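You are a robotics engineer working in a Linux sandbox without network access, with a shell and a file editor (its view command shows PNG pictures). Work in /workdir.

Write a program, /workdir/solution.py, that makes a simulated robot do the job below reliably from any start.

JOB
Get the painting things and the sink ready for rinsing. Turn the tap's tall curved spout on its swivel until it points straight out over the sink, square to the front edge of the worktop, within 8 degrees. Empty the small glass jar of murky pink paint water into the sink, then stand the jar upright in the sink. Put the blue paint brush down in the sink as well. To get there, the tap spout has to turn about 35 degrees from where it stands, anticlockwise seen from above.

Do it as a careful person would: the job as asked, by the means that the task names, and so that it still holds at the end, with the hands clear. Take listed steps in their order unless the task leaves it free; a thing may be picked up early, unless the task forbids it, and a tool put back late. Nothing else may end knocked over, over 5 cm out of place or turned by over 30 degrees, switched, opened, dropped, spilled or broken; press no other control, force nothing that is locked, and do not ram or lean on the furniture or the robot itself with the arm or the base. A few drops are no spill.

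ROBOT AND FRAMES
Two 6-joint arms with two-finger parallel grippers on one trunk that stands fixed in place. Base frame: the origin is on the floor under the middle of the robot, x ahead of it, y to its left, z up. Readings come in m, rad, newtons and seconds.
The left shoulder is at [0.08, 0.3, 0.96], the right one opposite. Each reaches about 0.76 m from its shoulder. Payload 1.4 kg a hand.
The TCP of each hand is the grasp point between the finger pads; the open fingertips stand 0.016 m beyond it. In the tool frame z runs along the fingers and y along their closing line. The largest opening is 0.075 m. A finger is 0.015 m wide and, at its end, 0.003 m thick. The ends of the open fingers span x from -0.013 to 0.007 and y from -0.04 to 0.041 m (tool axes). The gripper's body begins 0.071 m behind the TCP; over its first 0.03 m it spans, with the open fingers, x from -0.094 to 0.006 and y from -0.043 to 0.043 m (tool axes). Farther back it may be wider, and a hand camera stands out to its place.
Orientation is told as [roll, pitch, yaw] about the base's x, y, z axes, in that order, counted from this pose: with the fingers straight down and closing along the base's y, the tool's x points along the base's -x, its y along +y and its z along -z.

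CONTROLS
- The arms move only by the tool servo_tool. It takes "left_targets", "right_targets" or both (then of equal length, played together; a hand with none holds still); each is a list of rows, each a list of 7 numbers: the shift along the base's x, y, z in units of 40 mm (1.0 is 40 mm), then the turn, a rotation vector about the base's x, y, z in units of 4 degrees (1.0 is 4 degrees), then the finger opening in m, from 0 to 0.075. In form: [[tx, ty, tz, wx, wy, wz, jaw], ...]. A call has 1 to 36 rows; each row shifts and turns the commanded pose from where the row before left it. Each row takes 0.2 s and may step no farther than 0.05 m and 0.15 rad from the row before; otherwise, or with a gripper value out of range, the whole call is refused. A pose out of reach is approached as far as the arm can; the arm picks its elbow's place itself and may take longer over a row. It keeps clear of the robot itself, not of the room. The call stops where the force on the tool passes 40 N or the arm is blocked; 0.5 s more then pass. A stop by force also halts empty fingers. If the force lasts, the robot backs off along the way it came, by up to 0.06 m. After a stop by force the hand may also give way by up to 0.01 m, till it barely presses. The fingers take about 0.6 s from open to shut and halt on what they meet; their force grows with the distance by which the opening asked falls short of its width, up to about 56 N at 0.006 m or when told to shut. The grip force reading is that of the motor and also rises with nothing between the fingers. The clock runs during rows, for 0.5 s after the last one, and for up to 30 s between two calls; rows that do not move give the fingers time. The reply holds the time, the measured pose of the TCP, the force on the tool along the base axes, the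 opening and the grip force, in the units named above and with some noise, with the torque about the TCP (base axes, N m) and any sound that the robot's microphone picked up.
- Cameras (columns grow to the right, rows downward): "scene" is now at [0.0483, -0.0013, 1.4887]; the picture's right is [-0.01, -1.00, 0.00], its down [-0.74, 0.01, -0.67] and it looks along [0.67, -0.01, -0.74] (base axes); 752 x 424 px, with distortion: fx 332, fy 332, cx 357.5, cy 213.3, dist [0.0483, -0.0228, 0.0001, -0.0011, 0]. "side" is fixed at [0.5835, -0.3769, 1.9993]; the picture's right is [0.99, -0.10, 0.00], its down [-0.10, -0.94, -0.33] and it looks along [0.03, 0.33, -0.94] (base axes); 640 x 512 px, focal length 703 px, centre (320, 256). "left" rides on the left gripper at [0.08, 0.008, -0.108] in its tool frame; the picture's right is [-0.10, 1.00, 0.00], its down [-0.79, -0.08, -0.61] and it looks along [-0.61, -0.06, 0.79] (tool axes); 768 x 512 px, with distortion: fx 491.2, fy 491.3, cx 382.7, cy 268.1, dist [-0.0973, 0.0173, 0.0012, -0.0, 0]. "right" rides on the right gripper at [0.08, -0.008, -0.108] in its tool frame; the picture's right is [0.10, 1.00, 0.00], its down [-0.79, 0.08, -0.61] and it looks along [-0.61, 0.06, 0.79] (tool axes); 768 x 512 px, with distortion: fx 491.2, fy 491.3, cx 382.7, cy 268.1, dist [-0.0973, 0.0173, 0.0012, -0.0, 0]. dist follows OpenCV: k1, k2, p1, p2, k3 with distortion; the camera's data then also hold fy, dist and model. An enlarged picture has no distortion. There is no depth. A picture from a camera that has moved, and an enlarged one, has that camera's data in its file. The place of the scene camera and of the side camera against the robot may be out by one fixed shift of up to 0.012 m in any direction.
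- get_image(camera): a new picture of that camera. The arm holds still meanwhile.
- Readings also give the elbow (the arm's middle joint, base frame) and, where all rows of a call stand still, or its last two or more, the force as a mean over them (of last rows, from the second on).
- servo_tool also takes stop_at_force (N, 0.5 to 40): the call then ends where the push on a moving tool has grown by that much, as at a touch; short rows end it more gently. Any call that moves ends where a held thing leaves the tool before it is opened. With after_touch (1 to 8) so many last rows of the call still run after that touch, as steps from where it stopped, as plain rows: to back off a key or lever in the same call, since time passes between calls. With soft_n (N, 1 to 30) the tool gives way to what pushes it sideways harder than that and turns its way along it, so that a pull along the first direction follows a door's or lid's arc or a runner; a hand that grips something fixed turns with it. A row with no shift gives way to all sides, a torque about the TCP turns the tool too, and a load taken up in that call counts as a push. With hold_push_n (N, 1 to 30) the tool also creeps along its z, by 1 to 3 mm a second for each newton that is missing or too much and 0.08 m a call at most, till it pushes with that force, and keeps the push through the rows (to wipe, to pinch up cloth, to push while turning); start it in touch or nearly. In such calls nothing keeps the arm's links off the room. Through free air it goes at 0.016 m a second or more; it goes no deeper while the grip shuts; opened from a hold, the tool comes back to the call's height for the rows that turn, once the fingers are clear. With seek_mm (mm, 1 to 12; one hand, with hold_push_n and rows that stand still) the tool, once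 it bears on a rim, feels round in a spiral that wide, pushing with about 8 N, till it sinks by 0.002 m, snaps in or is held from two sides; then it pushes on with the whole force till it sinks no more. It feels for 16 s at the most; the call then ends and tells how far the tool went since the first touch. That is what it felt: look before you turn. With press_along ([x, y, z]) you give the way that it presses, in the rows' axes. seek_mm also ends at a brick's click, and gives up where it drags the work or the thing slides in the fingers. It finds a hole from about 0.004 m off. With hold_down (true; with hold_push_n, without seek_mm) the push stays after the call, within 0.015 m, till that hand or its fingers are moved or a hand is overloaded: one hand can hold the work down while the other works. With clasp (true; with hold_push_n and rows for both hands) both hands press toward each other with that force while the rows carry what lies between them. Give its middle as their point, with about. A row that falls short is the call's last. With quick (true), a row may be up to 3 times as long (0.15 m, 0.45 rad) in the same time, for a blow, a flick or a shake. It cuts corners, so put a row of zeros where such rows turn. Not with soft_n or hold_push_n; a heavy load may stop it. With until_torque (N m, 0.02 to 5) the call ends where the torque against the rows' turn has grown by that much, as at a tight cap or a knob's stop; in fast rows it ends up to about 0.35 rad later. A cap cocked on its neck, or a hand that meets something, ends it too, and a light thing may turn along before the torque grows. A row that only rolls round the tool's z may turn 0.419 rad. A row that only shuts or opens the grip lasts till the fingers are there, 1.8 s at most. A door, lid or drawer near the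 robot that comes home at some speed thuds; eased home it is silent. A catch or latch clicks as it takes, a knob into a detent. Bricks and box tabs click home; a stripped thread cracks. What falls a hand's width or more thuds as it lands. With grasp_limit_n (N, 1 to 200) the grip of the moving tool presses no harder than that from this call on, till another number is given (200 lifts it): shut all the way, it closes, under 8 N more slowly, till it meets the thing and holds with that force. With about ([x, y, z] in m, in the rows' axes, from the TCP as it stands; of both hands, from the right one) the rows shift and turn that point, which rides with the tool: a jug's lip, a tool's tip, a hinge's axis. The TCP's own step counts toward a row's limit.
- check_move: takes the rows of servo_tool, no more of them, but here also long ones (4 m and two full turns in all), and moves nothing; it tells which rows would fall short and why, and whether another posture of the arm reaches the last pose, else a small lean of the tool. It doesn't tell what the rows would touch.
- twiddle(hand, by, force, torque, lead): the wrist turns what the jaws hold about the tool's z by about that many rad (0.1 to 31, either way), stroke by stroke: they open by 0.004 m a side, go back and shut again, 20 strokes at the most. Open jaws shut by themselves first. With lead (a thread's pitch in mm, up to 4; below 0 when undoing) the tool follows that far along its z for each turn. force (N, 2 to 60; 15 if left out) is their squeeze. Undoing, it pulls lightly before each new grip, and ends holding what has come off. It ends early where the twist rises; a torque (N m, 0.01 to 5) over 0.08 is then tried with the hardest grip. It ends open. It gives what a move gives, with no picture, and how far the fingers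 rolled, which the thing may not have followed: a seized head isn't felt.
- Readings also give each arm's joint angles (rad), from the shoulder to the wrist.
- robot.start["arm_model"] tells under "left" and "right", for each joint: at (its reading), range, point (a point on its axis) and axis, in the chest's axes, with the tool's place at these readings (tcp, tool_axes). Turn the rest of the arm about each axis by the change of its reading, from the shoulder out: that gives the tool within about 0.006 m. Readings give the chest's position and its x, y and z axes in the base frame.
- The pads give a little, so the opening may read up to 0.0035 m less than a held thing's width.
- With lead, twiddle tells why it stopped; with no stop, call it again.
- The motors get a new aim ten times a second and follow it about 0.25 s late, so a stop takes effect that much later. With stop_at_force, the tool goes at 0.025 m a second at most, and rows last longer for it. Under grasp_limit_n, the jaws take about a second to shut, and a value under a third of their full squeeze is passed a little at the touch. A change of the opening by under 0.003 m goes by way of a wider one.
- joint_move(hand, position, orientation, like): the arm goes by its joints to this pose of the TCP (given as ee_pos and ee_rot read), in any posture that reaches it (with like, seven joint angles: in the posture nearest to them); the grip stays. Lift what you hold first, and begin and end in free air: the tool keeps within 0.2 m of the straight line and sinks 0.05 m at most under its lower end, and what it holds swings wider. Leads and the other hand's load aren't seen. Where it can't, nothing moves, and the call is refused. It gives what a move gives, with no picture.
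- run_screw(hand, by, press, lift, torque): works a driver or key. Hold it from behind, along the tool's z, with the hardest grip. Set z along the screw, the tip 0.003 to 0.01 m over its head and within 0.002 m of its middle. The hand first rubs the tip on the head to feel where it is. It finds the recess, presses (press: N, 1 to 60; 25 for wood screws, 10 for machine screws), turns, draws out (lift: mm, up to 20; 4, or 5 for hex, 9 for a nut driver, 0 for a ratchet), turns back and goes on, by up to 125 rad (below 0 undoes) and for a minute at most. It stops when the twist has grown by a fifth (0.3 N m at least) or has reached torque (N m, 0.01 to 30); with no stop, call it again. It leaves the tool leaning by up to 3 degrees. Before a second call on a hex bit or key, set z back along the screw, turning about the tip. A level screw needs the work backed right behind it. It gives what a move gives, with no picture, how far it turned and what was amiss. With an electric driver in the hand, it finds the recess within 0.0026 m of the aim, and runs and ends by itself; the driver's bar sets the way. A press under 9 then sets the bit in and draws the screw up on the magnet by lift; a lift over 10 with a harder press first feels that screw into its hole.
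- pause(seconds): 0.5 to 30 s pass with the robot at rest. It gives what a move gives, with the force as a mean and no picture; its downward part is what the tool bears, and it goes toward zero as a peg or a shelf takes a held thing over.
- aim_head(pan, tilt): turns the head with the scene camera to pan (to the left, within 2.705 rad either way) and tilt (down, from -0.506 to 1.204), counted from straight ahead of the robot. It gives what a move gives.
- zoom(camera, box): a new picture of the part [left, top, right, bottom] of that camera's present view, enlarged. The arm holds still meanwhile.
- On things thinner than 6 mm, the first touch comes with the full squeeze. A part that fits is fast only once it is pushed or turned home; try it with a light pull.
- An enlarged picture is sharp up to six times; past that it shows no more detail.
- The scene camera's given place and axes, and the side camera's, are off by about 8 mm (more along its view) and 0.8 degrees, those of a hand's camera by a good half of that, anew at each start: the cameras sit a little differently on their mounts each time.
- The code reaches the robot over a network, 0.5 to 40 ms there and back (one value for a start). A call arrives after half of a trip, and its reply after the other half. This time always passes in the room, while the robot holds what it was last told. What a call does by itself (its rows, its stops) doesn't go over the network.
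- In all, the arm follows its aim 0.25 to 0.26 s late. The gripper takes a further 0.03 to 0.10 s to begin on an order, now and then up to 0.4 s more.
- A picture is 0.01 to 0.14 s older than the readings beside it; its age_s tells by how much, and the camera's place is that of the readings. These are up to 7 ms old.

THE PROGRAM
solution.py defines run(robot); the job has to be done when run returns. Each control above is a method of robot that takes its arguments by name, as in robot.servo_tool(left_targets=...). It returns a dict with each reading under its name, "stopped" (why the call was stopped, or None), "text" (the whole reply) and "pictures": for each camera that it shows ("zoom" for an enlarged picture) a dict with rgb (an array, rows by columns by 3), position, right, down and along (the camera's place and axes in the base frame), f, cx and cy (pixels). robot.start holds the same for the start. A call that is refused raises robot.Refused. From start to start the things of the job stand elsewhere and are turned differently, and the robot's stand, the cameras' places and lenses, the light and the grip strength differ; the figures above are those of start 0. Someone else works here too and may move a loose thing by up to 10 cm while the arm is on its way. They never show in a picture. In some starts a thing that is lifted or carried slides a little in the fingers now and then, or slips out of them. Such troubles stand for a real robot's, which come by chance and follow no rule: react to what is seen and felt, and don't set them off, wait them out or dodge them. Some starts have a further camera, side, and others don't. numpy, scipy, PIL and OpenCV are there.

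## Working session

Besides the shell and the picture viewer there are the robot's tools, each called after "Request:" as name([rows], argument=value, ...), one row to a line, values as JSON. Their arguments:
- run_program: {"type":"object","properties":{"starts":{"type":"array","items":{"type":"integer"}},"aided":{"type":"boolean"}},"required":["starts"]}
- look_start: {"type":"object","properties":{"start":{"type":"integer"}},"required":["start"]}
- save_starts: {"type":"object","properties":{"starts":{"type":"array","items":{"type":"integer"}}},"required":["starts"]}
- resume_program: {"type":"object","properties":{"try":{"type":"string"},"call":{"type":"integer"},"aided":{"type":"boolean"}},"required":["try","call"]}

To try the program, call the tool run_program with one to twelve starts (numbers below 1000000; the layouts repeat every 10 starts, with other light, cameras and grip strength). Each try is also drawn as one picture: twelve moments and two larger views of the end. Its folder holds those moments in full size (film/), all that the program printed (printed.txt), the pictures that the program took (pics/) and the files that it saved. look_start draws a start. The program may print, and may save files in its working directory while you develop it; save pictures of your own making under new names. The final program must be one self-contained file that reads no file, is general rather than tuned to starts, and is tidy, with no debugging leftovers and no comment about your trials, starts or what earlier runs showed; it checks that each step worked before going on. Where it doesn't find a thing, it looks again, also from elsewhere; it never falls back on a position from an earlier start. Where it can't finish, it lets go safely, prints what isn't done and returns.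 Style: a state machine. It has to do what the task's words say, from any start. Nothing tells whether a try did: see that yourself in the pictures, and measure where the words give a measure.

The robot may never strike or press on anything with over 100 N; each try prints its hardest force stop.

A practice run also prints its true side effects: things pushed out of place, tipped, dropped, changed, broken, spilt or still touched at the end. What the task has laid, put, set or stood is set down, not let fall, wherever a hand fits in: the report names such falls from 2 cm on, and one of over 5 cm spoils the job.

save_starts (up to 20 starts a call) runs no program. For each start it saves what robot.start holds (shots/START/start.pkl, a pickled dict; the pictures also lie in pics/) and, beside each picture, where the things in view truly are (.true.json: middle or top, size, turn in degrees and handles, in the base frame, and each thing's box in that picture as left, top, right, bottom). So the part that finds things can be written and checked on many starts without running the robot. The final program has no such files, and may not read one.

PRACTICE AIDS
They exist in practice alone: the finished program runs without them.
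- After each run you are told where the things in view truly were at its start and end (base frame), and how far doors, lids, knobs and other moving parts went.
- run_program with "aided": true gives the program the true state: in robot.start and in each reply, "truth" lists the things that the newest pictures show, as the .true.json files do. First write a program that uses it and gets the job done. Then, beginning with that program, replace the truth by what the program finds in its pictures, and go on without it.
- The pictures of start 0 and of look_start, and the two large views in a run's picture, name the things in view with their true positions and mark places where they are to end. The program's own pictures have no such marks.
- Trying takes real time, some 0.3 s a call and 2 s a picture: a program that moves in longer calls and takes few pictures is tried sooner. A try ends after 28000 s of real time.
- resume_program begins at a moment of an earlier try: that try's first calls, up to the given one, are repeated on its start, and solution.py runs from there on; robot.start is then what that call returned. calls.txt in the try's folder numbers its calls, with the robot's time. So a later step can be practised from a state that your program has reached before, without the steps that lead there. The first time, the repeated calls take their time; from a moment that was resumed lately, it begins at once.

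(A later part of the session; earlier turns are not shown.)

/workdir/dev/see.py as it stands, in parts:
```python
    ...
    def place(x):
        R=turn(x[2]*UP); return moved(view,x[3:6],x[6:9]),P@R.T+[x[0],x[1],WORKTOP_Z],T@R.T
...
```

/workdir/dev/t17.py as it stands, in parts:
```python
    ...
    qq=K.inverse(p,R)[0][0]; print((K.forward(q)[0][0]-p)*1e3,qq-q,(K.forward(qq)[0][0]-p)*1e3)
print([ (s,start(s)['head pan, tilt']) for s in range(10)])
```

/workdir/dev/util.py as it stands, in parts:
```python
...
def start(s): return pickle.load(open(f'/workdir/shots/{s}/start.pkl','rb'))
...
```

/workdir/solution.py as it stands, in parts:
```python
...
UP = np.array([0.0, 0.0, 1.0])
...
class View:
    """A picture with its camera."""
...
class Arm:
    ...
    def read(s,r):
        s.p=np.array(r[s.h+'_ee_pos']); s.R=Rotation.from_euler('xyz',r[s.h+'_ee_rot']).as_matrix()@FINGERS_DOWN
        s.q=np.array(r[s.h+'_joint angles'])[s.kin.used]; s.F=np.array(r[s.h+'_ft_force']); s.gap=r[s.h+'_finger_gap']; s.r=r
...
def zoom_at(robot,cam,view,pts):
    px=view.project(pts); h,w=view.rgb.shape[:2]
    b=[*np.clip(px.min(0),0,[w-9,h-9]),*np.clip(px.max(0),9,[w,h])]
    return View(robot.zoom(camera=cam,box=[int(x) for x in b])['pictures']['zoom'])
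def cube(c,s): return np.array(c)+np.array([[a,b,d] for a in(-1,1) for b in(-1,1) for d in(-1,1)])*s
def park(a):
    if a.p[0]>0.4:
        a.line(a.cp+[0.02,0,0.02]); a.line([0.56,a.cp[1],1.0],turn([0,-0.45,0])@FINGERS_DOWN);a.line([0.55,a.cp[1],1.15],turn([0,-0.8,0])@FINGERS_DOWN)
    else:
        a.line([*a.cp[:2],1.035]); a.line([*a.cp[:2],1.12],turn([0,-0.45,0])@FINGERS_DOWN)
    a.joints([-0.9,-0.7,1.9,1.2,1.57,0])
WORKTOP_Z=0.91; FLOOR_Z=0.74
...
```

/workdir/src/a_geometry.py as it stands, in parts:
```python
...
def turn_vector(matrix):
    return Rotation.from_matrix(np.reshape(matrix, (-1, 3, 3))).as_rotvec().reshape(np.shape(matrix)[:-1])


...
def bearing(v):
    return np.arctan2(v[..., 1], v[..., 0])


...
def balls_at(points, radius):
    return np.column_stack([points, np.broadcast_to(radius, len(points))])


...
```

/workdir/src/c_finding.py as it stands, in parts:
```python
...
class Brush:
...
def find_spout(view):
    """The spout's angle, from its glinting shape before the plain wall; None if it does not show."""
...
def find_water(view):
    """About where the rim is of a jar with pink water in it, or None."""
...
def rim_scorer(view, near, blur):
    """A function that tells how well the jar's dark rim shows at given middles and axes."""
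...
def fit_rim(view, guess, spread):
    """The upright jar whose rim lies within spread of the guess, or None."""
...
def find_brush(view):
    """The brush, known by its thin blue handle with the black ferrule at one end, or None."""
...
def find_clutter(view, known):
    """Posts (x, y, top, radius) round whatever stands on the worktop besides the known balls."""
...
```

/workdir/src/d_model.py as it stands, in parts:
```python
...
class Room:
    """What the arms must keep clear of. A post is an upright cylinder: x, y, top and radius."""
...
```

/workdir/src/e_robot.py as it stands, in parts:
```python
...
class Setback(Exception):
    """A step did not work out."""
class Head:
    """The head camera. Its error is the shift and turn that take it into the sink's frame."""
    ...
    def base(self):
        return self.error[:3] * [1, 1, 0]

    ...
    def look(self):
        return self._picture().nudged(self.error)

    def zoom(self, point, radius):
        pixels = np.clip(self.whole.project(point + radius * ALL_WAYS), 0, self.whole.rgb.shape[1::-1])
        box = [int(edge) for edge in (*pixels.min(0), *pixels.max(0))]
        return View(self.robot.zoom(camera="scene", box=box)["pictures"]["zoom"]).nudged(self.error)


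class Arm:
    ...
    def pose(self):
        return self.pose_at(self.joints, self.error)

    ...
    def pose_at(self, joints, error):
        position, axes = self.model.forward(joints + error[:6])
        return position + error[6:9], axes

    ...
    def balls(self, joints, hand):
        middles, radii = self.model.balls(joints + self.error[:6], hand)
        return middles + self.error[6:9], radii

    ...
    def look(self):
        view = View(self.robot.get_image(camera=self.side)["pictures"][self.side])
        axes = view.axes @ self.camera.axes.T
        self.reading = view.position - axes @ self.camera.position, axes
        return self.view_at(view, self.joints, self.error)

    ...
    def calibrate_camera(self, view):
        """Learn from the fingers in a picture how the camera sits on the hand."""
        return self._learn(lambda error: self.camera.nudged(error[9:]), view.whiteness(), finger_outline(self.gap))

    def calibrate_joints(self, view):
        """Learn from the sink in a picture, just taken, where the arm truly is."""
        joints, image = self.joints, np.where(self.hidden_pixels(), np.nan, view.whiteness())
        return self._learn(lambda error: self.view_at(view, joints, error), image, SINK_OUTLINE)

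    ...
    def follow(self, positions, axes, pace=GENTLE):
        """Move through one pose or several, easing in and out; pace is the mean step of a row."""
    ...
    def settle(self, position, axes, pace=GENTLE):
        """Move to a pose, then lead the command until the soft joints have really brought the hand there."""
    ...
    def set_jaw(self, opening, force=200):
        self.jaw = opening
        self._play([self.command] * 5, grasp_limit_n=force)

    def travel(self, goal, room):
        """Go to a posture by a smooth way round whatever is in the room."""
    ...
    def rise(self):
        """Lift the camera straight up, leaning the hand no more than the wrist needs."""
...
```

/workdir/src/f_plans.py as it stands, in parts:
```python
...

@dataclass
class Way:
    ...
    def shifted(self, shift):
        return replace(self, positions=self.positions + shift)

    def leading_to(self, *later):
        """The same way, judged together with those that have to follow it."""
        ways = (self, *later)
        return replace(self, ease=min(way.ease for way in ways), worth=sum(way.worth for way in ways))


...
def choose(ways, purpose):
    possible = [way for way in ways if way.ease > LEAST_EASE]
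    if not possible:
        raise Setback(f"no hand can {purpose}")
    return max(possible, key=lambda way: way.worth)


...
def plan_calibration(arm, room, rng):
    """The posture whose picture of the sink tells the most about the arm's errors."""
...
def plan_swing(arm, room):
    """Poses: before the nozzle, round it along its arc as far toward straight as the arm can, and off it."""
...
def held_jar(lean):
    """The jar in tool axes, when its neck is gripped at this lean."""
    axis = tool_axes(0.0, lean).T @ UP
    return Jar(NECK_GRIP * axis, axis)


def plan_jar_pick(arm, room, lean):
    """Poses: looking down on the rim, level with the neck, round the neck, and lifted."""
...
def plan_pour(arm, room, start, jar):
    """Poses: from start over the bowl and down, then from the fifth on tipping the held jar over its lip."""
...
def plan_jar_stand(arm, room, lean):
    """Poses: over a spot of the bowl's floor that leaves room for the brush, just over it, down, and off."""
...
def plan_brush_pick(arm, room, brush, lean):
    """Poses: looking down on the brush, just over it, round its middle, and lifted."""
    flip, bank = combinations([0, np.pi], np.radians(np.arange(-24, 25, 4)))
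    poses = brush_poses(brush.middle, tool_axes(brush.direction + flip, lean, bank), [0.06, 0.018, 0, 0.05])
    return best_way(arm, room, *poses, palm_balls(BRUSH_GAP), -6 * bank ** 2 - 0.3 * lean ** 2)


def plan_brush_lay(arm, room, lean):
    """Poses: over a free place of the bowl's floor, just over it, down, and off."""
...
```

```bash
cd /workdir; export OMP_NUM_THREADS=1 OPENBLAS_NUM_THREADS=1
cat > src/g_job.py <<'E'
# ---------------------------------------------------------------------------------------------
# The job
# ---------------------------------------------------------------------------------------------

class State(Enum):
    RAISE_ARMS = auto()
    FIND_SINK = auto()
    CALIBRATE = auto()
    SURVEY = auto()
    TURN_SPOUT = auto()
    PICK_JAR = auto()
    EMPTY_JAR = auto()
    STAND_JAR = auto()
    PICK_BRUSH = auto()
    LAY_BRUSH = auto()
    RECOVER = auto()
    GIVE_UP = auto()
    DONE = auto()


class Job:
    """Each state is a method of the same name that returns the next state.

    SURVEY follows every step: it looks at the result and picks the first step that is not done.
    A Setback in any state leads to RECOVER, which frees the hands and goes back to SURVEY.
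    """

    MOST_SURVEYS = 10

    def __init__(self, robot):
        self.robot, self.rng = robot, np.random.default_rng(0)
        self.head, self.arms = Head(robot), [Arm(robot, "left"), Arm(robot, "right")]
        self.room, self.brush, self.water = Room(0.0, []), None, True
        self.arm = self.lean = self.pour = self.lay = self.pan = None
        self.visits = Counter()

    def run(self):
        state = State.RAISE_ARMS
        while state is not State.DONE:
            self.visits[state] += 1
            try:
                state = getattr(self, state.name.lower())()
            except (Setback, self.robot.Refused) as setback:
                print(f"{state.name}: {setback}")
                state = {State.RECOVER: State.GIVE_UP, State.GIVE_UP: State.DONE}.get(state, State.RECOVER)

    def raise_arms(self):
        for arm in self.arms:
            arm.calibrate_camera(View(self.robot.start["pictures"][arm.side]))
            arm.rise()
            arm.follow(*arm.pose_at(np.linspace(arm.joints, arm.PARKED, 12)[1:], arm.error), arm.BRISK)
        return State.FIND_SINK

    def find_sink(self):
        if not any(self.head.aim(pan) for pan in (self.robot.start["head pan, tilt"][0], 0.0, -0.4, 0.4)):
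            return State.GIVE_UP
        self.pan = bearing([0, 0.15, 0] - self.head.base)
        self.look_round()
        return State.CALIBRATE

    def calibrate(self):
        for arm in self.arms:
            arm.error[6:9] = self.head.base
            good = 0
            for _ in range(8):
                arm.travel(plan_calibration(arm, self.room, self.rng), self.room)
                view = arm.look()
                arm.calibrate_camera(view)
                good += arm.calibrate_joints(view)
                if good == 4:
                    break
            arm.park(self.room)
        return State.SURVEY

    def look_round(self):
        if not self.head.aim(self.pan):
            raise Setback("the sink is not in sight")
        view = self.head.look()
        spout = find_spout(self.head.zoom(TAP + [-BEND_RADIUS, 0, BEND_Z], 0.2))
        rim = find_water(view)
        self.water = rim is not None
        if rim is None and self.room.jar:
            rim = self.room.jar.rim
        jar = fit_rim(self.head.zoom(rim, 0.1), rim, np.array([0.025, 0.025, 0])) if rim is not None else None
        self.brush = find_brush(view) or find_brush(self.head.zoom(DRAIN, 0.25))
        known = [thing.balls() for thing in (jar, self.brush) if thing]
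        known += [balls_at(*arm.balls(arm.joints, arm.hand)) for arm in self.arms]
        self.room = Room(spout, find_clutter(view, np.vstack(known)), jar)

    def survey(self):
        for arm in self.arms:
            arm.park(self.room)
        self.look_round()
        if self.visits[State.SURVEY] > self.MOST_SURVEYS or None in (self.room.spout, self.room.jar, self.brush):
            return State.GIVE_UP
        if abs(self.room.spout) > np.radians(3):
            return State.TURN_SPOUT
        if self.water or not self.room.jar.in_sink:
            return State.PICK_JAR
        return State.DONE if self.brush.in_sink else State.PICK_BRUSH

    def turn_spout(self):
        swing = choose([plan_swing(arm, self.room) for arm in self.arms], "reach the spout")
        arm = self.arm = swing.arm
        arm.travel(swing.first_joints, self.room)
        arm.settle(*swing[1])
        arm.set_jaw(0.0, force=20)
        if abs(arm.gap - 2 * TUBE_RADIUS) > 0.009:
            raise Setback("the fingers missed the spout")
        arm.follow(*swing[2:-1], arm.SLOW)
        arm.settle(*swing[-2])
        arm.trim = np.zeros(3)
        arm.follow(*swing[-2])
        arm.set_jaw(OPEN)
        arm.follow(*swing[-1])
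        self.room.spout = bearing(TAP - swing.positions[-2])
        return State.SURVEY

    def pick_jar(self):
        options = {}
        for arm, lean in itertools.product(self.arms, np.radians([52, 58, 64])):
            pick = plan_jar_pick(arm, self.room, lean)
            pour, stand = plan_pour(arm, self.room, pick[3], held_jar(lean)), plan_jar_stand(arm, self.room, lean)
            options[pick.leading_to(pour, stand)] = lean, pour, stand
        pick = choose(options, "take the jar")
        self.lean, self.pour, self.lay = options[pick]
        arm = self.arm = pick.arm
        arm.travel(pick.first_joints, self.room)
        seen = fit_rim(arm.look(), self.room.jar.rim, np.array([0.01, 0.01, 0.008]))
        if seen is None:
            raise Setback("the jar is no longer there")
        pick = pick.shifted(seen.rim - self.room.jar.rim)
        arm.settle(*pick[1])
        arm.settle(*pick[2], arm.SLOW)
        arm.set_jaw(0.0)
        if not 0.06 < arm.gap < 0.072:
            raise Setback("the fingers missed the jar's neck")
        arm.load, self.room.jar = held_jar(self.lean).balls(), None
        arm.follow(*pick[3], arm.SLOW)
        return State.EMPTY_JAR

    def empty_jar(self):
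        arm = self.arm
        arm.follow(*self.pour[:5])
        arm.follow(*self.pour[5:])
        self.robot.pause(seconds=2)
        arm.follow(*self.pour[:3:-1], arm.BRISK)
        return State.STAND_JAR

    def stand_jar(self):
        arm, stand = self.arm, self.lay
        arm.travel(stand.first_joints, self.room)
        arm.settle(*stand[1])
        arm.follow(*stand.shifted(-0.003 * UP)[2], arm.SLOW)
        arm.set_jaw(OPEN)
        arm.load, self.room.jar = np.zeros((0, 4)), Jar(stand.positions[2] + NECK_GRIP * UP, UP)
        arm.follow(*stand[3], arm.SLOW)
        return State.SURVEY

    def pick_brush(self):
        options = {}
        between = Brush(np.array([(WORKTOP_FRONT + DECK_FRONT) / 2, self.head.base[1], WORKTOP_Z]), np.pi / 2)
        for arm, lean in itertools.product(self.arms, np.radians([-12, 0, 12, 24, 34, 42])):
            pick = plan_brush_pick(arm, self.room, self.brush, lean)
            relay = plan_brush_pick(arm, self.room, between, lean)
            for lay in (plan_brush_lay(arm, self.room, lean), replace(relay, worth=relay.worth - 1.2)):
                options[pick.leading_to(lay)] = lay
        pick = choose(options, "take the brush")
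        arm = self.arm = pick.arm
        self.lay = options[pick]
        arm.travel(pick.first_joints, self.room)
        seen = find_brush(arm.look())
        arm.set_jaw(BRUSH_GAP)
        arm.settle(*pick[1])
        arm.follow(*pick.shifted(-0.001 * UP)[2], arm.SLOW)
        arm.set_jaw(0.0)
        if not 0.002 < arm.gap < 0.012:
            raise Setback("the fingers missed the brush")
        position, axes = arm.pose
        arm.load = balls_at((self.brush.balls()[::3, :3] - position) @ axes, 0.008)
        arm.follow(*pick[3], arm.SLOW)
        return State.LAY_BRUSH

    def lay_brush(self):
        arm, lay = self.arm, self.lay
        arm.travel(lay.first_joints, self.room)
        arm.settle(*lay[1])
        arm.follow(*lay[2], arm.SLOW)
        arm.set_jaw(BRUSH_GAP)
        arm.load = np.zeros((0, 4))
        arm.follow(*lay[3])
        arm.set_jaw(OPEN)
        return State.SURVEY

    def recover(self):
        arm = self.arm
        if arm:
            arm.set_jaw(OPEN)
            arm.load = np.zeros((0, 4))
        return State.SURVEY

    def give_up(self):
        print("gave up")
        return State.DONE


def run(robot):
    Job(robot).run()
E
sed -i 's/^@dataclass$/@dataclass(eq=False)/' src/*.py
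python - <<'E'
f='src/g_job.py'; s=open(f).read()
s=s.replace("""            arm.error[6:9] = self.head.base
""","").replace("""        self.look_round()
        return State.CALIBRATE""","""        for arm in self.arms:
            arm.error[6:9] = self.head.base
        self.look_round()
        return State.CALIBRATE""")
open(f,'w').write(s)
E
cat > dev/hooks.py <<'E'


# ---- development hooks ----
np.set_printoptions(precision=1, suppress=True, linewidth=220)
_N = [0]
def _wrap(owner, name, after=None, before=None):
    f = owner[name] if isinstance(owner, dict) else getattr(owner, name)
    def g(*a, **k):
        if before: before(*a, **k)
        r = f(*a, **k)
        if after: after(r, *a, **k)
        return r
    owner.__setitem__(name, g) if isinstance(owner, dict) else setattr(owner, name, g)
class _Robot:
    def __init__(s, r): s.r = r; s.start = r.start; s.Refused = r.Refused
    def __getattr__(s, n):
        def f(**k):
            _N[0] += 1
            return getattr(s.r, n)(**k)
        return f
_KNOWN = ('t', 'text', 'pictures', 'stopped', 'chest position', 'chest axes', 'head pan, tilt', 'truth')
def _rd(r, a, reply):
    if not hasattr(a, 'command'): return
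    extra = {k: v for k, v in reply.items() if k not in _KNOWN and not k.startswith(('left_', 'right_'))}
    print(f"   #{_N[0]} t{reply['t']:.0f} {a.side[0]} at", a.pose[0] * 1e3, 'lag', (a.reading[0] - a.command[0]) * 1e3, np.degrees(turn_vector(a.reading[1] @ a.command[1].T)),
          'trim', a.trim * 1e3, 'F', np.array(reply[a.side + '_ft_force']), f"gap {a.gap*1e3:.1f} {reply[a.side + '_gripper_force']}", reply['stopped'] or '', extra or '')
_wrap(Arm, '_read', _rd)
for _s in State:
    if _s is not State.DONE: _wrap(Job, _s.name.lower(), before=lambda j, n=_s.name: print('==', n))
_wrap(globals(), 'calibrate', lambda r, place, im, o, e, d: print(f'   #{_N[0]} cal {len(o.points)} share {r[2]:.2f}', r[0] * 1e3, 'moved', (place(r[0]).position - place(e).position) * 1e3))
_wrap(globals(), 'fit_rim', lambda r, v, g, s: print(f'   #{_N[0]} rim', r and (r.rim * 1e3, (r.rim - g) * 1e3, rim_scorer(v, g, 0.0003)(r.rim[None]) * 100)))
_wrap(globals(), 'find_brush', lambda r, v: print(f'   #{_N[0]} brush', r and (r.middle * 1e3, round(np.degrees(r.direction)))))
_wrap(globals(), 'find_spout', lambda r, v: print(f'   #{_N[0]} spout', r if r is None else round(np.degrees(r), 1)))
_wrap(globals(), 'choose', lambda r, w, p: print('   choose', p, r.arm.side, round(r.ease, 2), round(r.worth, 2), 'lean', round(np.degrees(np.arccos(-r.axes[0][2, 2]))), 'bank', round(np.degrees(np.arcsin(r.axes[0][2, 1])))))
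def run(robot):
    Job(_Robot(robot)).run()
E
cat > dev/hooks_pics.py <<'E'
def _snap(j):
    j.head.zoom(j.arm.pose[0], 0.16); j.robot.get_image(camera=j.arm.side)
for _n in ('pick_jar', 'empty_jar', 'pick_brush'): _wrap(Job, _n, lambda r, j: _snap(j))
E
cat > build.sh <<'E'
#!/bin/bash
cd /workdir; cat src/[a-z]_*.py > solution.py; for h in "$@"; do cat dev/$h.py >> solution.py; done; python -c "import ast;ast.parse(open('solution.py').read())" && wc -l solution.py
E
chmod +x build.sh; bash build.sh hooks hooks_pics
```

```text
1217 solution.py
```

Request:
run_program(starts=[0])

```text
start 0: the program ran to its end; ended at 292 s after 136 calls; force stops 0; side effects: none; picture: runs/006_start0/film.png
truly, at the start (base frame, m): tap spout middle [0.848, -0.155, 1.182], turned to -35.0 degrees (shut 0.0, open 60.0); rinse jar middle [0.409, -0.11, 0.958], turned 170.0 degrees; sink bowl middle [0.679, -0.2, 0.752], turned -90.0 degrees; sink bowl inside top [0.677, -0.2, 0.74], turned -90.0 degrees; blue wash brush middle [0.404, 0.121, 0.914], turned -69.0 degrees; mug middle [0.6, 0.391, 0.957], turned -60.0 degrees; cupboard door middle [0.411, 0.528, 0.515], turned to 0.0 degrees (shut 0.0, open 94.0)
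truly, at the end (base frame, m): tap spout middle [0.834, -0.201, 1.182], turned to 0.6 degrees (shut 0.0, open 60.0); rinse jar middle [0.772, -0.322, 0.788], turned 113.0 degrees; sink bowl middle [0.679, -0.2, 0.752], turned -90.0 degrees; sink bowl inside top [0.677, -0.2, 0.74], turned -90.0 degrees; blue wash brush middle [0.639, -0.198, 0.744], turned -90.0 degrees
truly, parts that move: tap spout turns from 0 (shut) to 60 (open) degrees: -35 at the start, -35 to 0.7 on the way, 0.6 at the end; cupboard door turns from 0 (shut) to 94 (open) degrees: 0 at the start, 0 to 0 on the way, 0 at the end; tap lever turns from 0 (shut) to 40 (open) degrees: 0 at the start, 0 to 0 on the way, 0 at the end; right sink cupboard door turns from 0 (shut) to 94 (open) degrees: 0 at the start, 0 to 0 on the way, 0 at the end; left sink cupboard door turns from 0 (shut) to 94 (open) degrees: 0 at the start, 0 to 0 on the way, 0 at the end
 -0.3 -0.3] trim [0. 0. 0.] F [-9.2  0.6 -0.5] gap 6.6 56.1  {"right joints allow a turn about the tool's z of": [0.175, -0.524]}
   #122 t270 r at [-39.2  -6.3 786.9] lag [ 2.5  0.4 12. ] [-0.3 -0.8 -0.3] trim [0. 0. 0.] F [ 0.8 -0.3  1.4] gap 6.6 55.9  {"right joints allow a turn about the tool's z of": [0.349, -0.524]}
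   #123 t271 r at [-45.7  -6.9 766.7] lag [-1.9  0.2  0.6] [-0.5  0.3 -0.3] trim [-2.  -0.4 -9.2] F [1.2 0.5 0.8] gap 6.6 56.3  {"right joints allow a turn about the tool's z of": [0.524, -0.524]}
   #124 t272 r at [-41.9  -6.9 776.8] lag [-1.3  0.1  3.9] [-0.5 -0.3 -0.3] trim [ 1.2 -0.2 -2.3] F [-10.2   0.5   0.4] gap 6.6 55.5  {"right joints allow a turn about the tool's z of": [0.349, -0.524]}
   #125 t273 r at [-40.6  -6.7 776.2] lag [-0.2  0.1  4.5] [-0.5 -0.5 -0.4] trim [ 1.3 -0.1 -3.4] F [-8.4  0.3  0.3] gap 6.6 55.8  {"right joints allow a turn about the tool's z of": [0.349, -0.524]}
   #126 t275 r at [-39.3  -6.5 775.9] lag [2.  0.4 4.9] [-0.4 -0.6 -0.3] trim [ 0.4 -0.1 -4.1] F [-1.  -0.3  0.5] gap 6.6 56.0  {"right joints allow a turn about the tool's z of": [0.349, -0.524]}
   #127 t277 r at [-39.9  -6.4 761.3] lag [1.4 0.5 8.3] [-0.4 -0.7 -0.3] trim [ 0.4 -0.1 -4.1] F [0.2 0.3 2. ] gap 6.6 56.4  {"right joints allow a turn about the tool's z of": [0.524, -0.524]}
   #128 t278 r at [-35.4  -5.7 760.8] lag [5.8 1.1 8.2] [ 0.  -1.8 -0.2] trim [ 0.4 -0.1 -4.1] F [ 8.1 -0.7  1.7] gap 27.8 0.0  {"right joints allow a turn about the tool's z of": [0.524, -0.524]}
   #129 t280 r at [-45.8  -5.7 802.2] lag [ -4.4   1.2 -11.4] [-0.2  0.9 -0.1] trim [ 0.4 -0.1 -4.1] F [ 7.4  0.2 -1.1] gap 27.9 0.0  {"right joints allow a turn about the tool's z of": [0.349, -0.524]}
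   #130 t282 r at [-45.1  -5.6 804.2] lag [-3.7  1.3 -9.3] [-0.2  0.7 -0.1] trim [ 0.4 -0.1 -4.1] F [ 9.1  0.1 -1.3] gap 74.9 0.0  {"right joints allow a turn about the tool's z of": [0.349, -0.524]}
== SURVEY
   #131 t291 r at [-478.4 -238.2 1079.3] lag [15.  -6.4 -5.8] [1.6 2.6 4.1] trim [0. 0. 0.] F [-1.4 -2.6  3.6] gap 74.9 0.1  {"right joints allow a turn about the tool's z of": [2.443, -2.269]}
   #132 t292 r at [-491.6 -231.6 1084.6] lag [0.6 0.4 0.7] [-0.4 -0.4  0.6] trim [0. 0. 0.] F [ 1.3 -1.1  1.6] gap 74.9 0.1  {"right joints allow a turn about the tool's z of": [2.443, -2.443]}
   #134 spout 0.5
   #135 rim (array([  94.1, -122.8,  835. ]), array([0. , 0.1, 0. ]), array([91.9], dtype=float32))
   #135 brush None
   #136 brush (array([-39.5,   2.4, 740. ]), -90)
```

```bash
cd /workdir; wc -l src/*.py; sed -i 's/not k.startswith((.left_., .right_.))/not k.startswith(("left_", "right_")) and "allow" not in k/' dev/hooks.py; sed -E 's/\{"(left|right) joints allow[^]]*\]\}?//' runs/006_start0/printed.txt | cut -c1-210 | head -170 | grep -v "^$" | sed 's/  */ /g'; ls runs/006_start0/pics | grep png | tr '\n' ' '
```

```text
  125 src/a_geometry.py
  192 src/b_cameras.py
  167 src/c_finding.py
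  113 src/d_model.py
  214 src/e_robot.py
  158 src/f_plans.py
  209 src/g_job.py
 1178 total
== RAISE_ARMS
 #0 cal 94 share 0.91 [ 0. 0. 0. 0. 0. 0. 0. 0. 0. 0.8 -6. 1.5 -2.9 2.1 3.3] moved [ 0.8 -6. 1.5]
 #1 t6 l at [ 351.8 299.9 1148.7] lag [ 0.7 0.4 -2.7] [ 0. 0.6 -0. ] trim [0. 0. 0.] F [-0.6 0.5 -1.7] gap 75.0 0.0 
 #2 t9 l at [ 176.8 444.7 1100.5] lag [ 1. -1.4 0.9] [-0. 0.3 0. ] trim [0. 0. 0.] F [ 1.6 -0.8 3. ] gap 75.0 0.1 
 #2 cal 94 share 0.99 [ 0. 0. 0. 0. 0. 0. 0. 0. 0. 3.8 -2.6 -2. -1.5 -0.6 2.2] moved [ 3.8 -2.6 -2. ]
 #3 t14 r at [ 353. -302.4 1147.2] lag [-0.1 0.8 -3.4] [-0.2 0.6 0.1] trim [0. 0. 0.] F [ 3. -0.9 5.1] gap 75.1 0.0 
 #4 t18 r at [ 175.6 -445.3 1100.5] lag [-0.2 0.6 0.9] [0.3 0.4 0.5] trim [0. 0. 0.] F [0.5 0.8 1.3] gap 75.1 0.0 
== FIND_SINK
 #7 cal 342 share 0.96 [-679.9 201.1 -11.5 -2.8 13.3 6.2] moved [-29.9 201.1 -11.5]
 #10 cal 342 share 0.95 [-680.1 201.2 -12.3 -2.3 12.7 5.6] moved [-0.2 0.1 -0.8]
 #12 spout -35.0
 #13 rim (array([-268.8, 89.4, 1005. ]), array([0.7, 0.8, 0. ]), array([100.], dtype=float32))
 #13 brush (array([-273.8, 322.6, 910. ]), -69)
== CALIBRATE
 #14 t30 l at [-251.3 338.2 1036.2] lag [-2.7 4.3 -2.2] [0.3 0.3 0.6] trim [0. 0. 0.] F [-4.9 2.8 -2.4] gap 75.0 0.0 
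 #15 cal 94 share 0.98 [ 0. 0. 0. 0. 0. 0. -679.9 201.1 0. 0.6 -6.1 1.3 -4.4 4.5 4.2] moved [-0.2 -0.1 -0.2]
 #15 cal 342 share 0.92 [ -0.9 -1.6 -3. -7.1 28.6 -52.7 -684. 197.5 0.7 0.5 -6.1 1.2 -4.7 5.1 4.3] moved [2.8 1.5 5.2]
 #16 t34 l at [-330.8 281.8 1086.3] lag [-0.6 2.2 1.5] [-0.2 0.3 -0.5] trim [0. 0. 0.] F [-1.3 4.3 -2.8] gap 75.0 0.0 
 #17 cal 94 share 0.98 [ -0.7 -1.6 -2.9 -7.9 26.9 -52.1 -684. 197.8 0.6 0.3 -6.2 1.1 -5.6 6.7 4.6] moved [-0.2 -0.1 -0.2]
 #17 cal 342 share 0.84 [ -5.3 6.7 -2. -14.3 21.3 -58.3 -686.7 195. 1.8 0.3 -6.2 1. -5.8 6.9 4.5] moved [-0.5 -3.5 -0.9]
 #18 t39 l at [-280.5 421.8 1097.6] lag [ 0.4 1.7 -5. ] [0.6 0.7 0.1] trim [0. 0. 0.] F [ 0.5 -0.6 -2.3] gap 75.0 0.1 
 #19 cal 94 share 0.99 [ -4.2 6.8 -1.8 -14.9 21.5 -57.6 -686.6 195.4 1.9 0.2 -6.2 1. -6.3 7.7 4.7] moved [-0. -0. -0.1]
 #19 cal 342 share 0.86 [ -6.9 6.9 -4.1 -14.1 16.8 -59.4 -687.2 195.1 3.4 0.3 -6.2 1. -6.3 6.4 4.5] moved [-0.4 0.1 1.8]
 #20 t42 l at [-380. 259.2 1021.2] lag [-2. 1.1 -0.2] [ 0.5 0.3 -0.1] trim [0. 0. 0.] F [ 3.3 -0.2 0.6] gap 75.0 0.1 
 #21 cal 94 share 0.99 [ -6.7 6.9 -4.1 -14.3 16.5 -59.1 -687.2 195.2 3.5 0.3 -6.3 1. -6.6 6.8 4.5] moved [-0. -0. -0.]
 #21 cal 342 share 0.71 [ -9.5 6.8 -2.2 -8.7 18.4 -63.7 -685.3 195.7 2.7 0.3 -6.4 1. -7.2 6.6 3.9] moved [ 1.5 1.9 -1.5]
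 #22 t49 l at [-513. 649.1 1104.7] lag [0.7 0.3 1.5] [ 0.5 -0. -0.1] trim [0. 0. 0.] F [0.2 0. 1.9] gap 75.0 0.1 
 #23 t55 r at [-255.6 -105.8 1032.1] lag [-3. -0.4 -1. ] [-0.4 0.2 -0.2] trim [0. 0. 0.] F [-4.4 -1.7 -1.4] gap 75.1 0.1 
 #24 cal 94 share 0.99 [ 0. 0. 0. 0. 0. 0. -679.9 201.1 0. 3.9 -2.6 -2. -1.6 0.1 2.5] moved [ 0. 0. -0.1]
 #24 cal 342 share 0.69 [ -1.4 4.2 6.7 77.7 1.1 34. -668. 205.9 0.9 3.8 -2.5 -2.1 -1.4 0.5 2.7] moved [-1.8 8.8 2.5]
 #25 t58 r at [-276.1 -77.6 1041.6] lag [ 2.5 -0.1 -1.1] [-0.3 0. -0.5] trim [0. 0. 0.] F [4.3 0.5 1.8] gap 75.1 0.1 
 #26 cal 94 share 0.99 [ 0. 0. 0. 0. 0. 0. -679.9 201.1 0. 3.9 -2.5 -2.1 -1.6 0.4 2.8] moved [ 0. 0. -0.]
 #26 cal 342 share 0.75 [ 1.7 5.8 8.3 76. -14. 12.1 -661.3 195.3 0.4 3.9 -2.6 -2.1 -1.7 0.7 2.7] moved [ 4.4 -2.3 1.2]
 #27 t63 r at [-295.7 159.3 1124.6] lag [-1.8 -0.8 -1.6] [ 0.3 0.2 -0.3] trim [0. 0. 0.] F [-0.7 -1.2 -1.7] gap 75.1 0.1 
 #28 cal 94 share 0.99 [ 1.7 5.8 8.3 76.1 -14.1 12. -661.3 195.2 0.4 3.8 -2.5 -2.1 -1.6 0.7 2.8] moved [-0. 0. 0.]
 #28 cal 342 share 0.89 [ 1.3 -0.4 7.2 84.3 -13.5 10.8 -659.5 194.3 -1.3 3.9 -2.5 -2. -1.5 0.3 3. ] moved [ 0.2 -3.2 0.4]
 #29 t68 r at [-223.5 -155.4 1028.5] lag [ 1.9 1.9 -4.5] [-0. 0.7 -0. ] trim [0. 0. 0.] F [2.1 0.2 0.4] gap 75.1 0.1 
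 #30 cal 94 share 0.99 [ 1.3 -0.4 7.2 84.3 -13.5 10.6 -659.5 194.2 -1.3 3.9 -2.5 -2. -1.5 0.4 3.1] moved [-0. 0. 0.]
 #30 cal 342 share 0.78 [ 3.5 -4.1 8.4 87.7 -12.6 13.5 -658.1 195.9 -2.8 3.9 -2.4 -2. -1.2 -0.1 3.5] moved [ 0.3 2.8 -1.2]
 #31 t72 r at [-398.2 -97.2 1063.1] lag [1.8 1.8 1.4] [0.5 0.1 0.3] trim [0. 0. 0.] F [1. 1.2 3. ] gap 75.1 0.0 
 #32 cal 94 share 0.99 [ 3.5 -4.1 8.4 87.7 -12.7 13.2 -658.1 195.9 -2.8 3.9 -2.4 -2. -1.2 -0.1 3.7] moved [-0. 0. 0.]
 #32 cal 342 share 0.83 [ 4.2 -4. 7. 86.5 -12.3 14.8 -658.7 196.6 -3.5 3.9 -2.4 -2. -1.5 0.1 3.3] moved [-0.3 1. -0.4]
 #33 t78 r at [-490. -232.7 1084.7] lag [ 2.5 -0.5 0.8] [-0.4 -0.2 0.2] trim [0. 0. 0.] F [ 0.2 -1.5 2.7] gap 75.1 0.1 
== SURVEY
 #35 spout -35.0
 #36 rim (array([-268.9, 89.4, 1005. ]), array([0.6, 0.8, 0. ]), array([100.], dtype=float32))
 #36 brush (array([-273.8, 322.6, 910. ]), -69)
== TURN_SPOUT
 choose reach the spout right 3.13 -0.04 lean 90 bank 0
 #37 t85 r at [ 19. 88.3 1128.5] lag [-2.9 -2.7 -0.5] [-0.4 0.5 -0.2] trim [0. 0. 0.] F [-5.3 -2.9 -1.8] gap 75.1 0.1 
 #38 t87 r at [ 79. 106. 1126.3] lag [-0.2 -3. -2.7] [-0.4 0.4 -0.1] trim [0. 0. 0.] F [-12.6 -4. -5.4] gap 75.1 0.0 
 #39 t88 r at [ 77.9 108.2 1137.2] lag [-1.9 -3.2 6.1] [-0.1 -0.5 0. ] trim [0.3 2.4 2.1] F [-8.8 -3.6 -2.8] gap 75.1 0.0 
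 #40 t90 r at [ 79.1 108.7 1131.4] lag [-1.7 -3.3 6.9] [-0.2 -0.2 -0. ] trim [ 1.4 3. -4.4] F [2.2 0.3 1.1] gap 75.1 0.0 
 #41 t91 r at [ 79.1 110.4 1129.7] lag [-1.9 -1.9 7.1] [-0.2 -0.2 0.1] trim [ 1.6 3.2 -6.4] F [-3.4 -2.3 -0.7] gap 75.1 0.1 
 #42 t92 r at [ 79.3 110.2 1130. ] lag [-1.9 -1. 8. ] [-0.2 -0.2 -0. ] trim [ 1.9 2.1 -7. ] F [-0.9 -1.6 1.9] gap 75.1 0.1 
 #43 t97 r at [ 78.6 112.1 1128.9] lag [-2.6 1. 6.9] [-0.1 -0.1 0.3] trim [ 1.9 2.1 -7. ] F [-4.7 -1.7 -0.4] gap 22.9 17.0 
 #44 t103 r at [ 43.1 33.4 1127.3] lag [-3.8 31.4 5.3] [ 0.4 -1.1 5.3] trim [ 1.9 2.1 -7. ] F [5. 3.2 1.6] gap 22.8 19.3 
 #45 t104 r at [ 43.1 33.3 1127.3] lag [-3.8 31.3 5.3] [ 0.4 -1.1 5.3] trim [ 1.9 2.1 -7. ] F [4.9 4.3 2.6] gap 22.8 19.7 
 #46 t106 r at [ 42.3 27. 1127.3] lag [-6. 39.1 3.9] [ 0.1 -0.8 6.5] trim [ 3.4 -12. -5.6] F [4.2 6.1 1.6] gap 22.8 19.6 
 #47 t107 r at [ 42.2 26.1 1126.9] lag [-8.2 38.2 2.1] [ 0. -0.5 6.5] trim [ 5.6 -12. -4.3] F [-7.2 4.1 -1.7] gap 22.8 19.5 
 #48 t108 r at [ 41.7 25. 1126.6] lag [-10.6 37.1 0.1] [-0.1 0.3 6.4] trim [ 7.8 -12. -2.6] F [-11.1 2.7 -2.6] gap 22.8 19.4 
 #49 t110 r at [ 41.7 24.4 1126.7] lag [-12.7 36.6 -1.8] [-0.2 1.6 6.5] trim [ 10.4 -12. -0.6] F [-8.4 3.1 -0.5] gap 22.8 19.6 
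 #50 t111 r at [ 41.1 24.6 1127.4] lag [-3.5 24.7 -1.6] [0.1 0.2 5.4] trim [0. 0. 0.] F [4.9 3.1 1.8] gap 22.8 19.6 
 #51 t113 r at [ 45.1 2.4 1124.9] lag [ 0.3 2.4 -4.1] [0.4 0.5 0.5] trim [0. 0. 0.] F [4.2 1.5 0.8] gap 74.9 0.0 
 #52 t115 r at [ -11.9 -6.6 1120.1] lag [ 2.8 2.9 -9. ] [0.3 1.2 0.2] trim [0. 0. 0.] F [7.6 1.5 1.5] gap 74.9 0.0 
== SURVEY
 #53 t122 r at [-490.4 -232.5 1086.2] lag [ 1.9 -0.5 2.3] [-0.4 -0.2 1.1] trim [0. 0. 0.] F [ 1.2 -0.7 2.9] gap 74.9 0.0 
 #55 spout -7.5
 #56 rim (array([-268.9, 89.6, 1005. ]), array([0.8, 1.1, 0. ]), array([100.], dtype=float32))
 #56 brush (array([-273.8, 322.6, 910. ]), -69)
== TURN_SPOUT
 choose reach the spout right 3.09 -0.06 lean 90 bank 0
 #57 t129 r at [ -11.1 -3.3 1130.5] lag [-3.8 -1.6 1.6] [-0.3 0.2 -0.6] trim [0. 0. 0.] F [-5.2 -0.1 -1.2] gap 74.9 0.1 
 #58 t131 r at [ 43. 23.7 1134.6] lag [-3.9 -1.2 5.6] [-0.3 -0.8 -0. ] trim [0. 0. 0.] F [-6.7 -0.4 -1.6] gap 74.9 0.0 
 #59 t132 r at [ 45.6 24.9 1130.5] lag [-4.1 -0.8 6. ] [-0.3 -0.7 -0. ] trim [ 2.9 0.9 -4.5] F [-6.5 -1.6 -1.9] gap 74.9 0.2 
 #60 t133 r at [ 46.8 24.9 1128.3] lag [-3.7 -0.7 5. ] [-0.3 -0.5 -0.1] trim [ 3.7 0.8 -5.6] F [-7.2 -1.4 -2.1] gap 74.9 0.0 
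 #61 t138 r at [ 47.2 28. 1127.3] lag [-3.2 2.4 4. ] [ 0. -0.3 0.3] trim [ 3.7 0.8 -5.6] F [-2.8 -0.8 -0.3] gap 22.5 17.3 
 #62 t141 r at [ 47.3 17.7 1128.1] lag [-1.6 16.9 4.6] [ 0.4 -0.9 2.8] trim [ 3.7 0.8 -5.6] F [10.5 2.3 4.1] gap 22.5 17.3 
 #63 t142 r at [ 47.3 17.7 1128. ] lag [-1.6 16.9 4.5] [ 0.4 -0.9 2.8] trim [ 3.7 0.8 -5.6] F [6.6 2.7 1.3] gap 22.5 17.3 
 #64 t144 r at [ 46.5 4.7 1128.2] lag [-0.7 16.6 3.9] [ 0.3 -1. 2.4] trim [ 1.8 -12. -4.9] F [8.6 2.3 2.8] gap 22.4 19.9 
 #65 t145 r at [ 46.5 4.3 1128.3] lag [ 0.4 16.2 3.3] [ 0.4 -1.1 2.2] trim [ 0.6 -12. -4.2] F [10.4 2.5 2.2] gap 22.5 19.8 
 #66 t146 r at [ 46.3 3. 1128.4] lag [ 1.4 14.9 2.9] [ 0.4 -1.3 2. ] trim [ -0.5 -12. -3.7] F [9.6 2.2 1. ] gap 22.5 19.9 
 #67 t147 r at [ 46.2 -0.6 1128.5] lag [ 2.3 11.3 2.5] [ 0.5 -1.4 1.2] trim [ -1.6 -12. -3.1] F [11.1 2.3 2.5] gap 22.5 20.0 
 #68 t149 r at [ 45.8 3.2 1128.3] lag [ 0.5 3.1 -0.8] [ 0.4 -0.8 1.1] trim [0. 0. 0.] F [-1. -0.3 -0.9] gap 22.5 20.1 
 #69 t151 r at [ 46. 1.5 1124.5] lag [ 1. 1.4 -4.6] [ 0.3 -0. 0.4] trim [0. 0. 0.] F [ 0.8 0. -1. ] gap 74.7 0.0 
 #70 t153 r at [ -7.6 -22. 1120.3] lag [ 2.5 2.5 -8.8] [ 0.3 1.3 -0.1] trim [0. 0. 0.] F [5.9 0.7 1.1] gap 74.7 0.1 
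== SURVEY
 #71 t159 r at [-490.3 -232.3 1084.8] lag [ 2.2 -0.1 1. ] [-0.7 -0.2 0.7] trim [0. 0. 0.] F [0.7 0.2 1.5] gap 74.7 0.0 
 #73 spout 0.5
 #74 rim (array([-268.8, 89.8, 1005. ]), array([0.8, 1.2, 0. ]), array([100.], dtype=float32))
 #74 brush (array([-273.8, 322.6, 910. ]), -69)
== PICK_JAR
 choose take the jar right 1.8 0.17 lean 64 bank 0
 #75 t166 r at [-316.1 63.7 1069.8] lag [-3.7 -0.9 -5.4] [-0.5 0.8 -0.1] trim [0. 0. 0.] F [-1.1 -2.2 -2.7] gap 74.7 0.0 
 #76 rim (array([-269.2, 93.8, 1006.4]), array([-0.4, 4. , 1.4]), array([81.5], dtype=float32))
 #77 t168 r at [-313.9 68.9 1005.7] lag [-1.5 0.2 4.2] [-0.2 -0.1 0.1] trim [0. 0. 0.] F [-1.5 -1.1 1.2] gap 74.7 0.1 
 #78 t169 r at [-313.3 69.5 1001.3] lag [-1.9 0.9 3.2] [-0.3 0.1 0.1] trim [ 1.1 -0.1 -3.4] F [-0.1 0.5 1.8] gap 74.7 0.1 
 #79 t173 r at [-270.7 92.5 995.4] lag [-2.4 -1. -2.8] [-0.6 0.6 0.1] trim [ 1.1 -0.1 -3.4] F [-3.1 -2.3 -1.1] gap 74.7 0.0 
 #80 t174 r at [-267.6 94.4 1002.1] lag [-0.7 -0.3 -0.8] [-0.3 -0. 0.1] trim [2.3 0.9 1.4] F [-2.1 -1.3 -2.7] gap 74.7 0.1 
 #81 t176 r at [-267.9 94.6 1002.4] lag [0.3 0.5 0.1] [-0.3 -0. 0.1] trim [1. 0.4 0.9] F [ 1.1 -0.6 -0.7] gap 74.7 0.0 
 #82 t177 r at [-268. 94.5 1002.4] lag [1.3 1. 0.9] [-0.3 -0. 0.1] trim [-0. -0.3 0.1] F [2.1 0.9 0.3] gap 74.7 0.1 
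 #83 t178 r at [-269.9 94.4 1000.2] lag [ 0.3 1.6 -0.6] [-0.4 0.2 0.1] trim [-1. -0.9 -0.8] F [3.1 0.9 1.6] gap 74.7 0.0 
 #84 t180 r at [-269.6 93.4 1000.3] lag [ 0.6 0.5 -0.5] [-0.2 0.2 -0. ] trim [-1. -0.9 -0.8] F [3.2 0.5 1. ] gap 66.9 56.4 
 #85 t182 r at [-278.8 88.1 1003.5] lag [ -7.4 -4. -28.3] [-2.6 4.2 -0.1] trim [-1. -0.9 -0.8] F [ 0. -0.6 -6.2] gap 66.9 55.7 
== EMPTY_JAR
 #88 t190 r at [ -2.6 -60.2 857. ] lag [-10.6 -1. -18. ] [-0.5 4.2 -1.4] trim [-1. -0.9 -0.8] F [ 0. -0.4 -0.4] gap 66.4 53.1 
 #89 t198 r at [ 4.4 -26.7 896.6] lag [ 4.5 -12.8 -10.8] [35.3 1.4 3. ] trim [-1. -0.9 -0.8] F [-11.6 -5.2 -3.7] gap 66.3 52.5 
 #90 t201 r at [ 9.5 -11.9 903.3] lag [ 1.2 0.6 -5.3] [1.3 1. 1.3] trim [-1. -0.9 -0.8] F [ 0.5 0.2 -1. ] gap 66.0 52.0 
 #92 t210 r at [ 4.5 -59.8 867.9] lag [-4. -0.5 -6.6] [-0.7 1.7 -0.9] trim [-1. -0.9 -0.8] F [ 1.9 -0.2 -1.1] gap 66.0 52.6 
== STAND_JAR
 #95 t214 r at [ 91.6 -119.1 895.1] lag [ -7.4 1.8 -15.5] [0. 2.9 0.5] trim [0. 0. 0.] F [-17.5 -1.2 -2.6] gap 65.6 48.9 
 #96 t217 r at [ 92.2 -118.7 841.3] lag [-6.9 2.2 -9.2] [0. 2.7 0.6] trim [0. 0. 0.] F [-10.4 -1. 0.8] gap 65.6 49.1 
 #97 t218 r at [ 98.6 -120.3 845.5] lag [ -6.9 2.2 -11.9] [0. 2.3 0.5] trim [ 6.3 -1.7 7. ] F [-10.6 -1. 0. ] gap 65.6 49.0 
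 #98 t219 r at [ 98. -120.2 846.8] lag [ -8.5 2.8 -14.3] [0.1 2.7 0.5] trim [ 7.4 -2.2 10.5] F [-10.2 -0.4 -1.8] gap 65.6 49.2 
 #99 t221 r at [ 99.9 -120.9 849.5] lag [ -8.3 2.6 -13. ] [0. 2.6 0.4] trim [ 8.9 -2.7 12. ] F [-12. -1.3 -1.2] gap 65.6 49.1 
 #100 t223 r at [ 102. -121.2 834.9] lag [-6.3 2.3 -4.5] [0. 2.2 0.4] trim [ 8.9 -2.7 12. ] F [-9.4 -0.2 0.3] gap 65.6 48.6 
 #101 t224 r at [ 104.9 -120.8 839. ] lag [-3.7 2.6 -0.2] [0. 1.2 0.3] trim [ 8.9 -2.7 12. ] F [-9.6 -0.8 1.1] gap 75.0 0.0 
 #102 t228 r at [ 88. -117.7 880.6] lag [ -1.9 -1.2 -11.7] [-0.3 1.2 0.2] trim [ 8.9 -2.7 12. ] F [ 6.6 -0.2 -1.7] gap 75.0 0.0 
== SURVEY
 #103 t236 r at [-490. -233.4 1086.7] lag [ 2.3 -1.4 2.8] [-0.4 -0.4 0.5] trim [0. 0. 0.] F [ 0. -1.8 1.7] gap 75.0 0.0 
 #105 spout 0.5
 #106 rim (array([ 94. , -122.9, 835. ]), array([-6., -2., 0.]), array([89.4], dtype=float32))
 #106 brush (array([-273.8, 322.6, 910. ]), -69)
== PICK_BRUSH
 choose take the brush right 2.38 -0.45 lean 35 bank -8
 #107 t245 r at [-274.5 314.9 991.6] lag [-1.8 -1. 4.6] [ 0.1 -0.5 -0.6] trim [0. 0. 0.] F [ -9.4 -10.7 -6.4] gap 75.0 0.1 
 #108 t246 r at [-274.2 314.9 992. ] lag [-1.5 -1. 5. ] [ 0.1 -0.5 -0.5] trim [0. 0. 0.] F [-5.1 -4.5 -3.2] gap 75.0 0.0 
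 #109 brush None
 #110 t248 r at [-274.6 314.9 991.8] lag [-1.9 -1. 4.7] [ 0.1 -0.2 -0.5] trim [0. 0. 0.] F [-4.7 -5.1 -2.8] gap 27.4 0.1 
 #111 t250 r at [-275. 315.4 937.9] lag [-2.2 -0.3 -7.8] [-1.1 0.8 -0.4] trim [0. 0. 0.] F [-1.9 -1. -1.2] gap 27.4 0.1 
 #112 t251 r at [-272.7 315.3 948.4] lag [-1.8 -0.9 -2.9] [-0.5 0.3 -0.5] trim [1.8 0.4 5.9] F [-3.8 -3.2 -1.8] gap 27.4 0.0 
 #113 t252 r at [-272.1 316.6 950.7] lag [-1.2 -0.1 2. ] [-0.3 -0. -0.5] trim [1.8 0.8 3.5] F [2.5 1.8 0. ] gap 27.4 0.0 
 #114 t254 r at [-272.4 315.7 944. ] lag [-0.9 -0.3 -0.5] [-0.6 0.2 -0.5] trim [ 1.3 0.2 -0.9] F [2.3 2.4 1.7] gap 27.4 0.0 
 #115 t255 r at [-272.7 315.6 943.7] lag [-0.9 -0.6 -1.9] [-0.7 0.3 -0.5] trim [1. 0.3 0.2] F [4.2 3.4 2.1] gap 27.4 0.0 
 #116 t257 r at [-274.2 315.4 931.5] lag [-2.5 -0.8 5. ] [-0.2 0.3 -0.3] trim [1. 0.3 0.2] F [4.2 3.1 3.9] gap 27.5 0.2 
 #117 t259 r at [-273.3 316.2 931.9] lag [-1.7 -0. 5.5] [ 0. 0.1 -0.4] trim [1. 0.3 0.2] F [3.4 2.8 2.8] gap 6.4 55.6 
 #118 t262 r at [-273.2 315.7 980.5] lag [-1.5 -0.6 3.4] [ 0.4 -0.3 -0.4] trim [1. 0.3 0.2] F [-4.3 -5.8 -3.3] gap 6.6 56.1 
== LAY_BRUSH
 #121 t268 r at [-42.7 -5.4 832.2] lag [-0.9 1.3 5.1] [-0.4 -0.3 -0.3] trim [0. 0. 0.] F [-9.2 0.6 -0.5] gap 6.6 56.1 
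 #122 t270 r at [-39.2 -6.3 786.9] lag [ 2.5 0.4 12. ] [-0.3 -0.8 -0.3] trim [0. 0. 0.] F [ 0.8 -0.3 1.4] gap 6.6 55.9 
 #123 t271 r at [-45.7 -6.9 766.7] lag [-1.9 0.2 0.6] [-0.5 0.3 -0.3] trim [-2. -0.4 -9.2] F [1.2 0.5 0.8] gap 6.6 56.3 
 #124 t272 r at [-41.9 -6.9 776.8] lag [-1.3 0.1 3.9] [-0.5 -0.3 -0.3] trim [ 1.2 -0.2 -2.3] F [-10.2 0.5 0.4] gap 6.6 55.5 
 #125 t273 r at [-40.6 -6.7 776.2] lag [-0.2 0.1 4.5] [-0.5 -0.5 -0.4] trim [ 1.3 -0.1 -3.4] F [-8.4 0.3 0.3] gap 6.6 55.8 
 #126 t275 r at [-39.3 -6.5 775.9] lag [2. 0.4 4.9] [-0.4 -0.6 -0.3] trim [ 0.4 -0.1 -4.1] F [-1. -0.3 0.5] gap 6.6 56.0 
 #127 t277 r at [-39.9 -6.4 761.3] lag [1.4 0.5 8.3] [-0.4 -0.7 -0.3] trim [ 0.4 -0.1 -4.1] F [0.2 0.3 2. ] gap 6.6 56.4 
 #128 t278 r at [-35.4 -5.7 760.8] lag [5.8 1.1 8.2] [ 0. -1.8 -0.2] trim [ 0.4 -0.1 -4.1] F [ 8.1 -0.7 1.7] gap 27.8 0.0 
 #129 t280 r at [-45.8 -5.7 802.2] lag [ -4.4 1.2 -11.4] [-0.2 0.9 -0.1] trim [ 0.4 -0.1 -4.1] F [ 7.4 0.2 -1.1] gap 27.9 0.0 
 #130 t282 r at [-45.1 -5.6 804.2] lag [-3.7 1.3 -9.3] [-0.2 0.7 -0.1] trim [ 0.4 -0.1 -4.1] F [ 9.1 0.1 -1.3] gap 74.9 0.0 
== SURVEY
 #131 t291 r at [-478.4 -238.2 1079.3] lag [15. -6.4 -5.8] [1.6 2.6 4.1] trim [0. 0. 0.] F [-1.4 -2.6 3.6] gap 74.9 0.1 
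 #132 t292 r at [-491.6 -231.6 1084.6] lag [0.6 0.4 0.7] [-0.4 -0.4 0.6] trim [0. 0. 0.] F [ 1.3 -1.1 1.6] gap 74.9 0.1 
 #134 spout 0.5
 #135 rim (array([ 94.1, -122.8, 835. ]), array([0. , 0.1, 0. ]), array([91.9], dtype=float32))
 #135 brush None
 #136 brush (array([-39.5, 2.4, 740. ]), -90)
000_left.png 000_right.png 000_scene.png 000_side.png 010_scene.png 013_scene.png 014_scene.png 015_zoom.png 016_zoom.png 019_left.png 021_left.png 024_left.png 026_left.png 031_right.png 033_right.png 036_right.png 038_right.png 041_right.png 044_scene.png 045_zoom.png 046_zoom.png 070_scene.png 071_zoom.png 072_zoom.png 092_scene.png 093_zoom.png 094_zoom.png 096_right.png 108_zoom.png 109_right.png 117_zoom.png 118_right.png 130_scene.png 131_zoom.png 132_zoom.png 135_right.png 146_zoom.png 147_right.png 162_scene.png 163_zoom.png 164_zoom.png 165_zoom.png 
```

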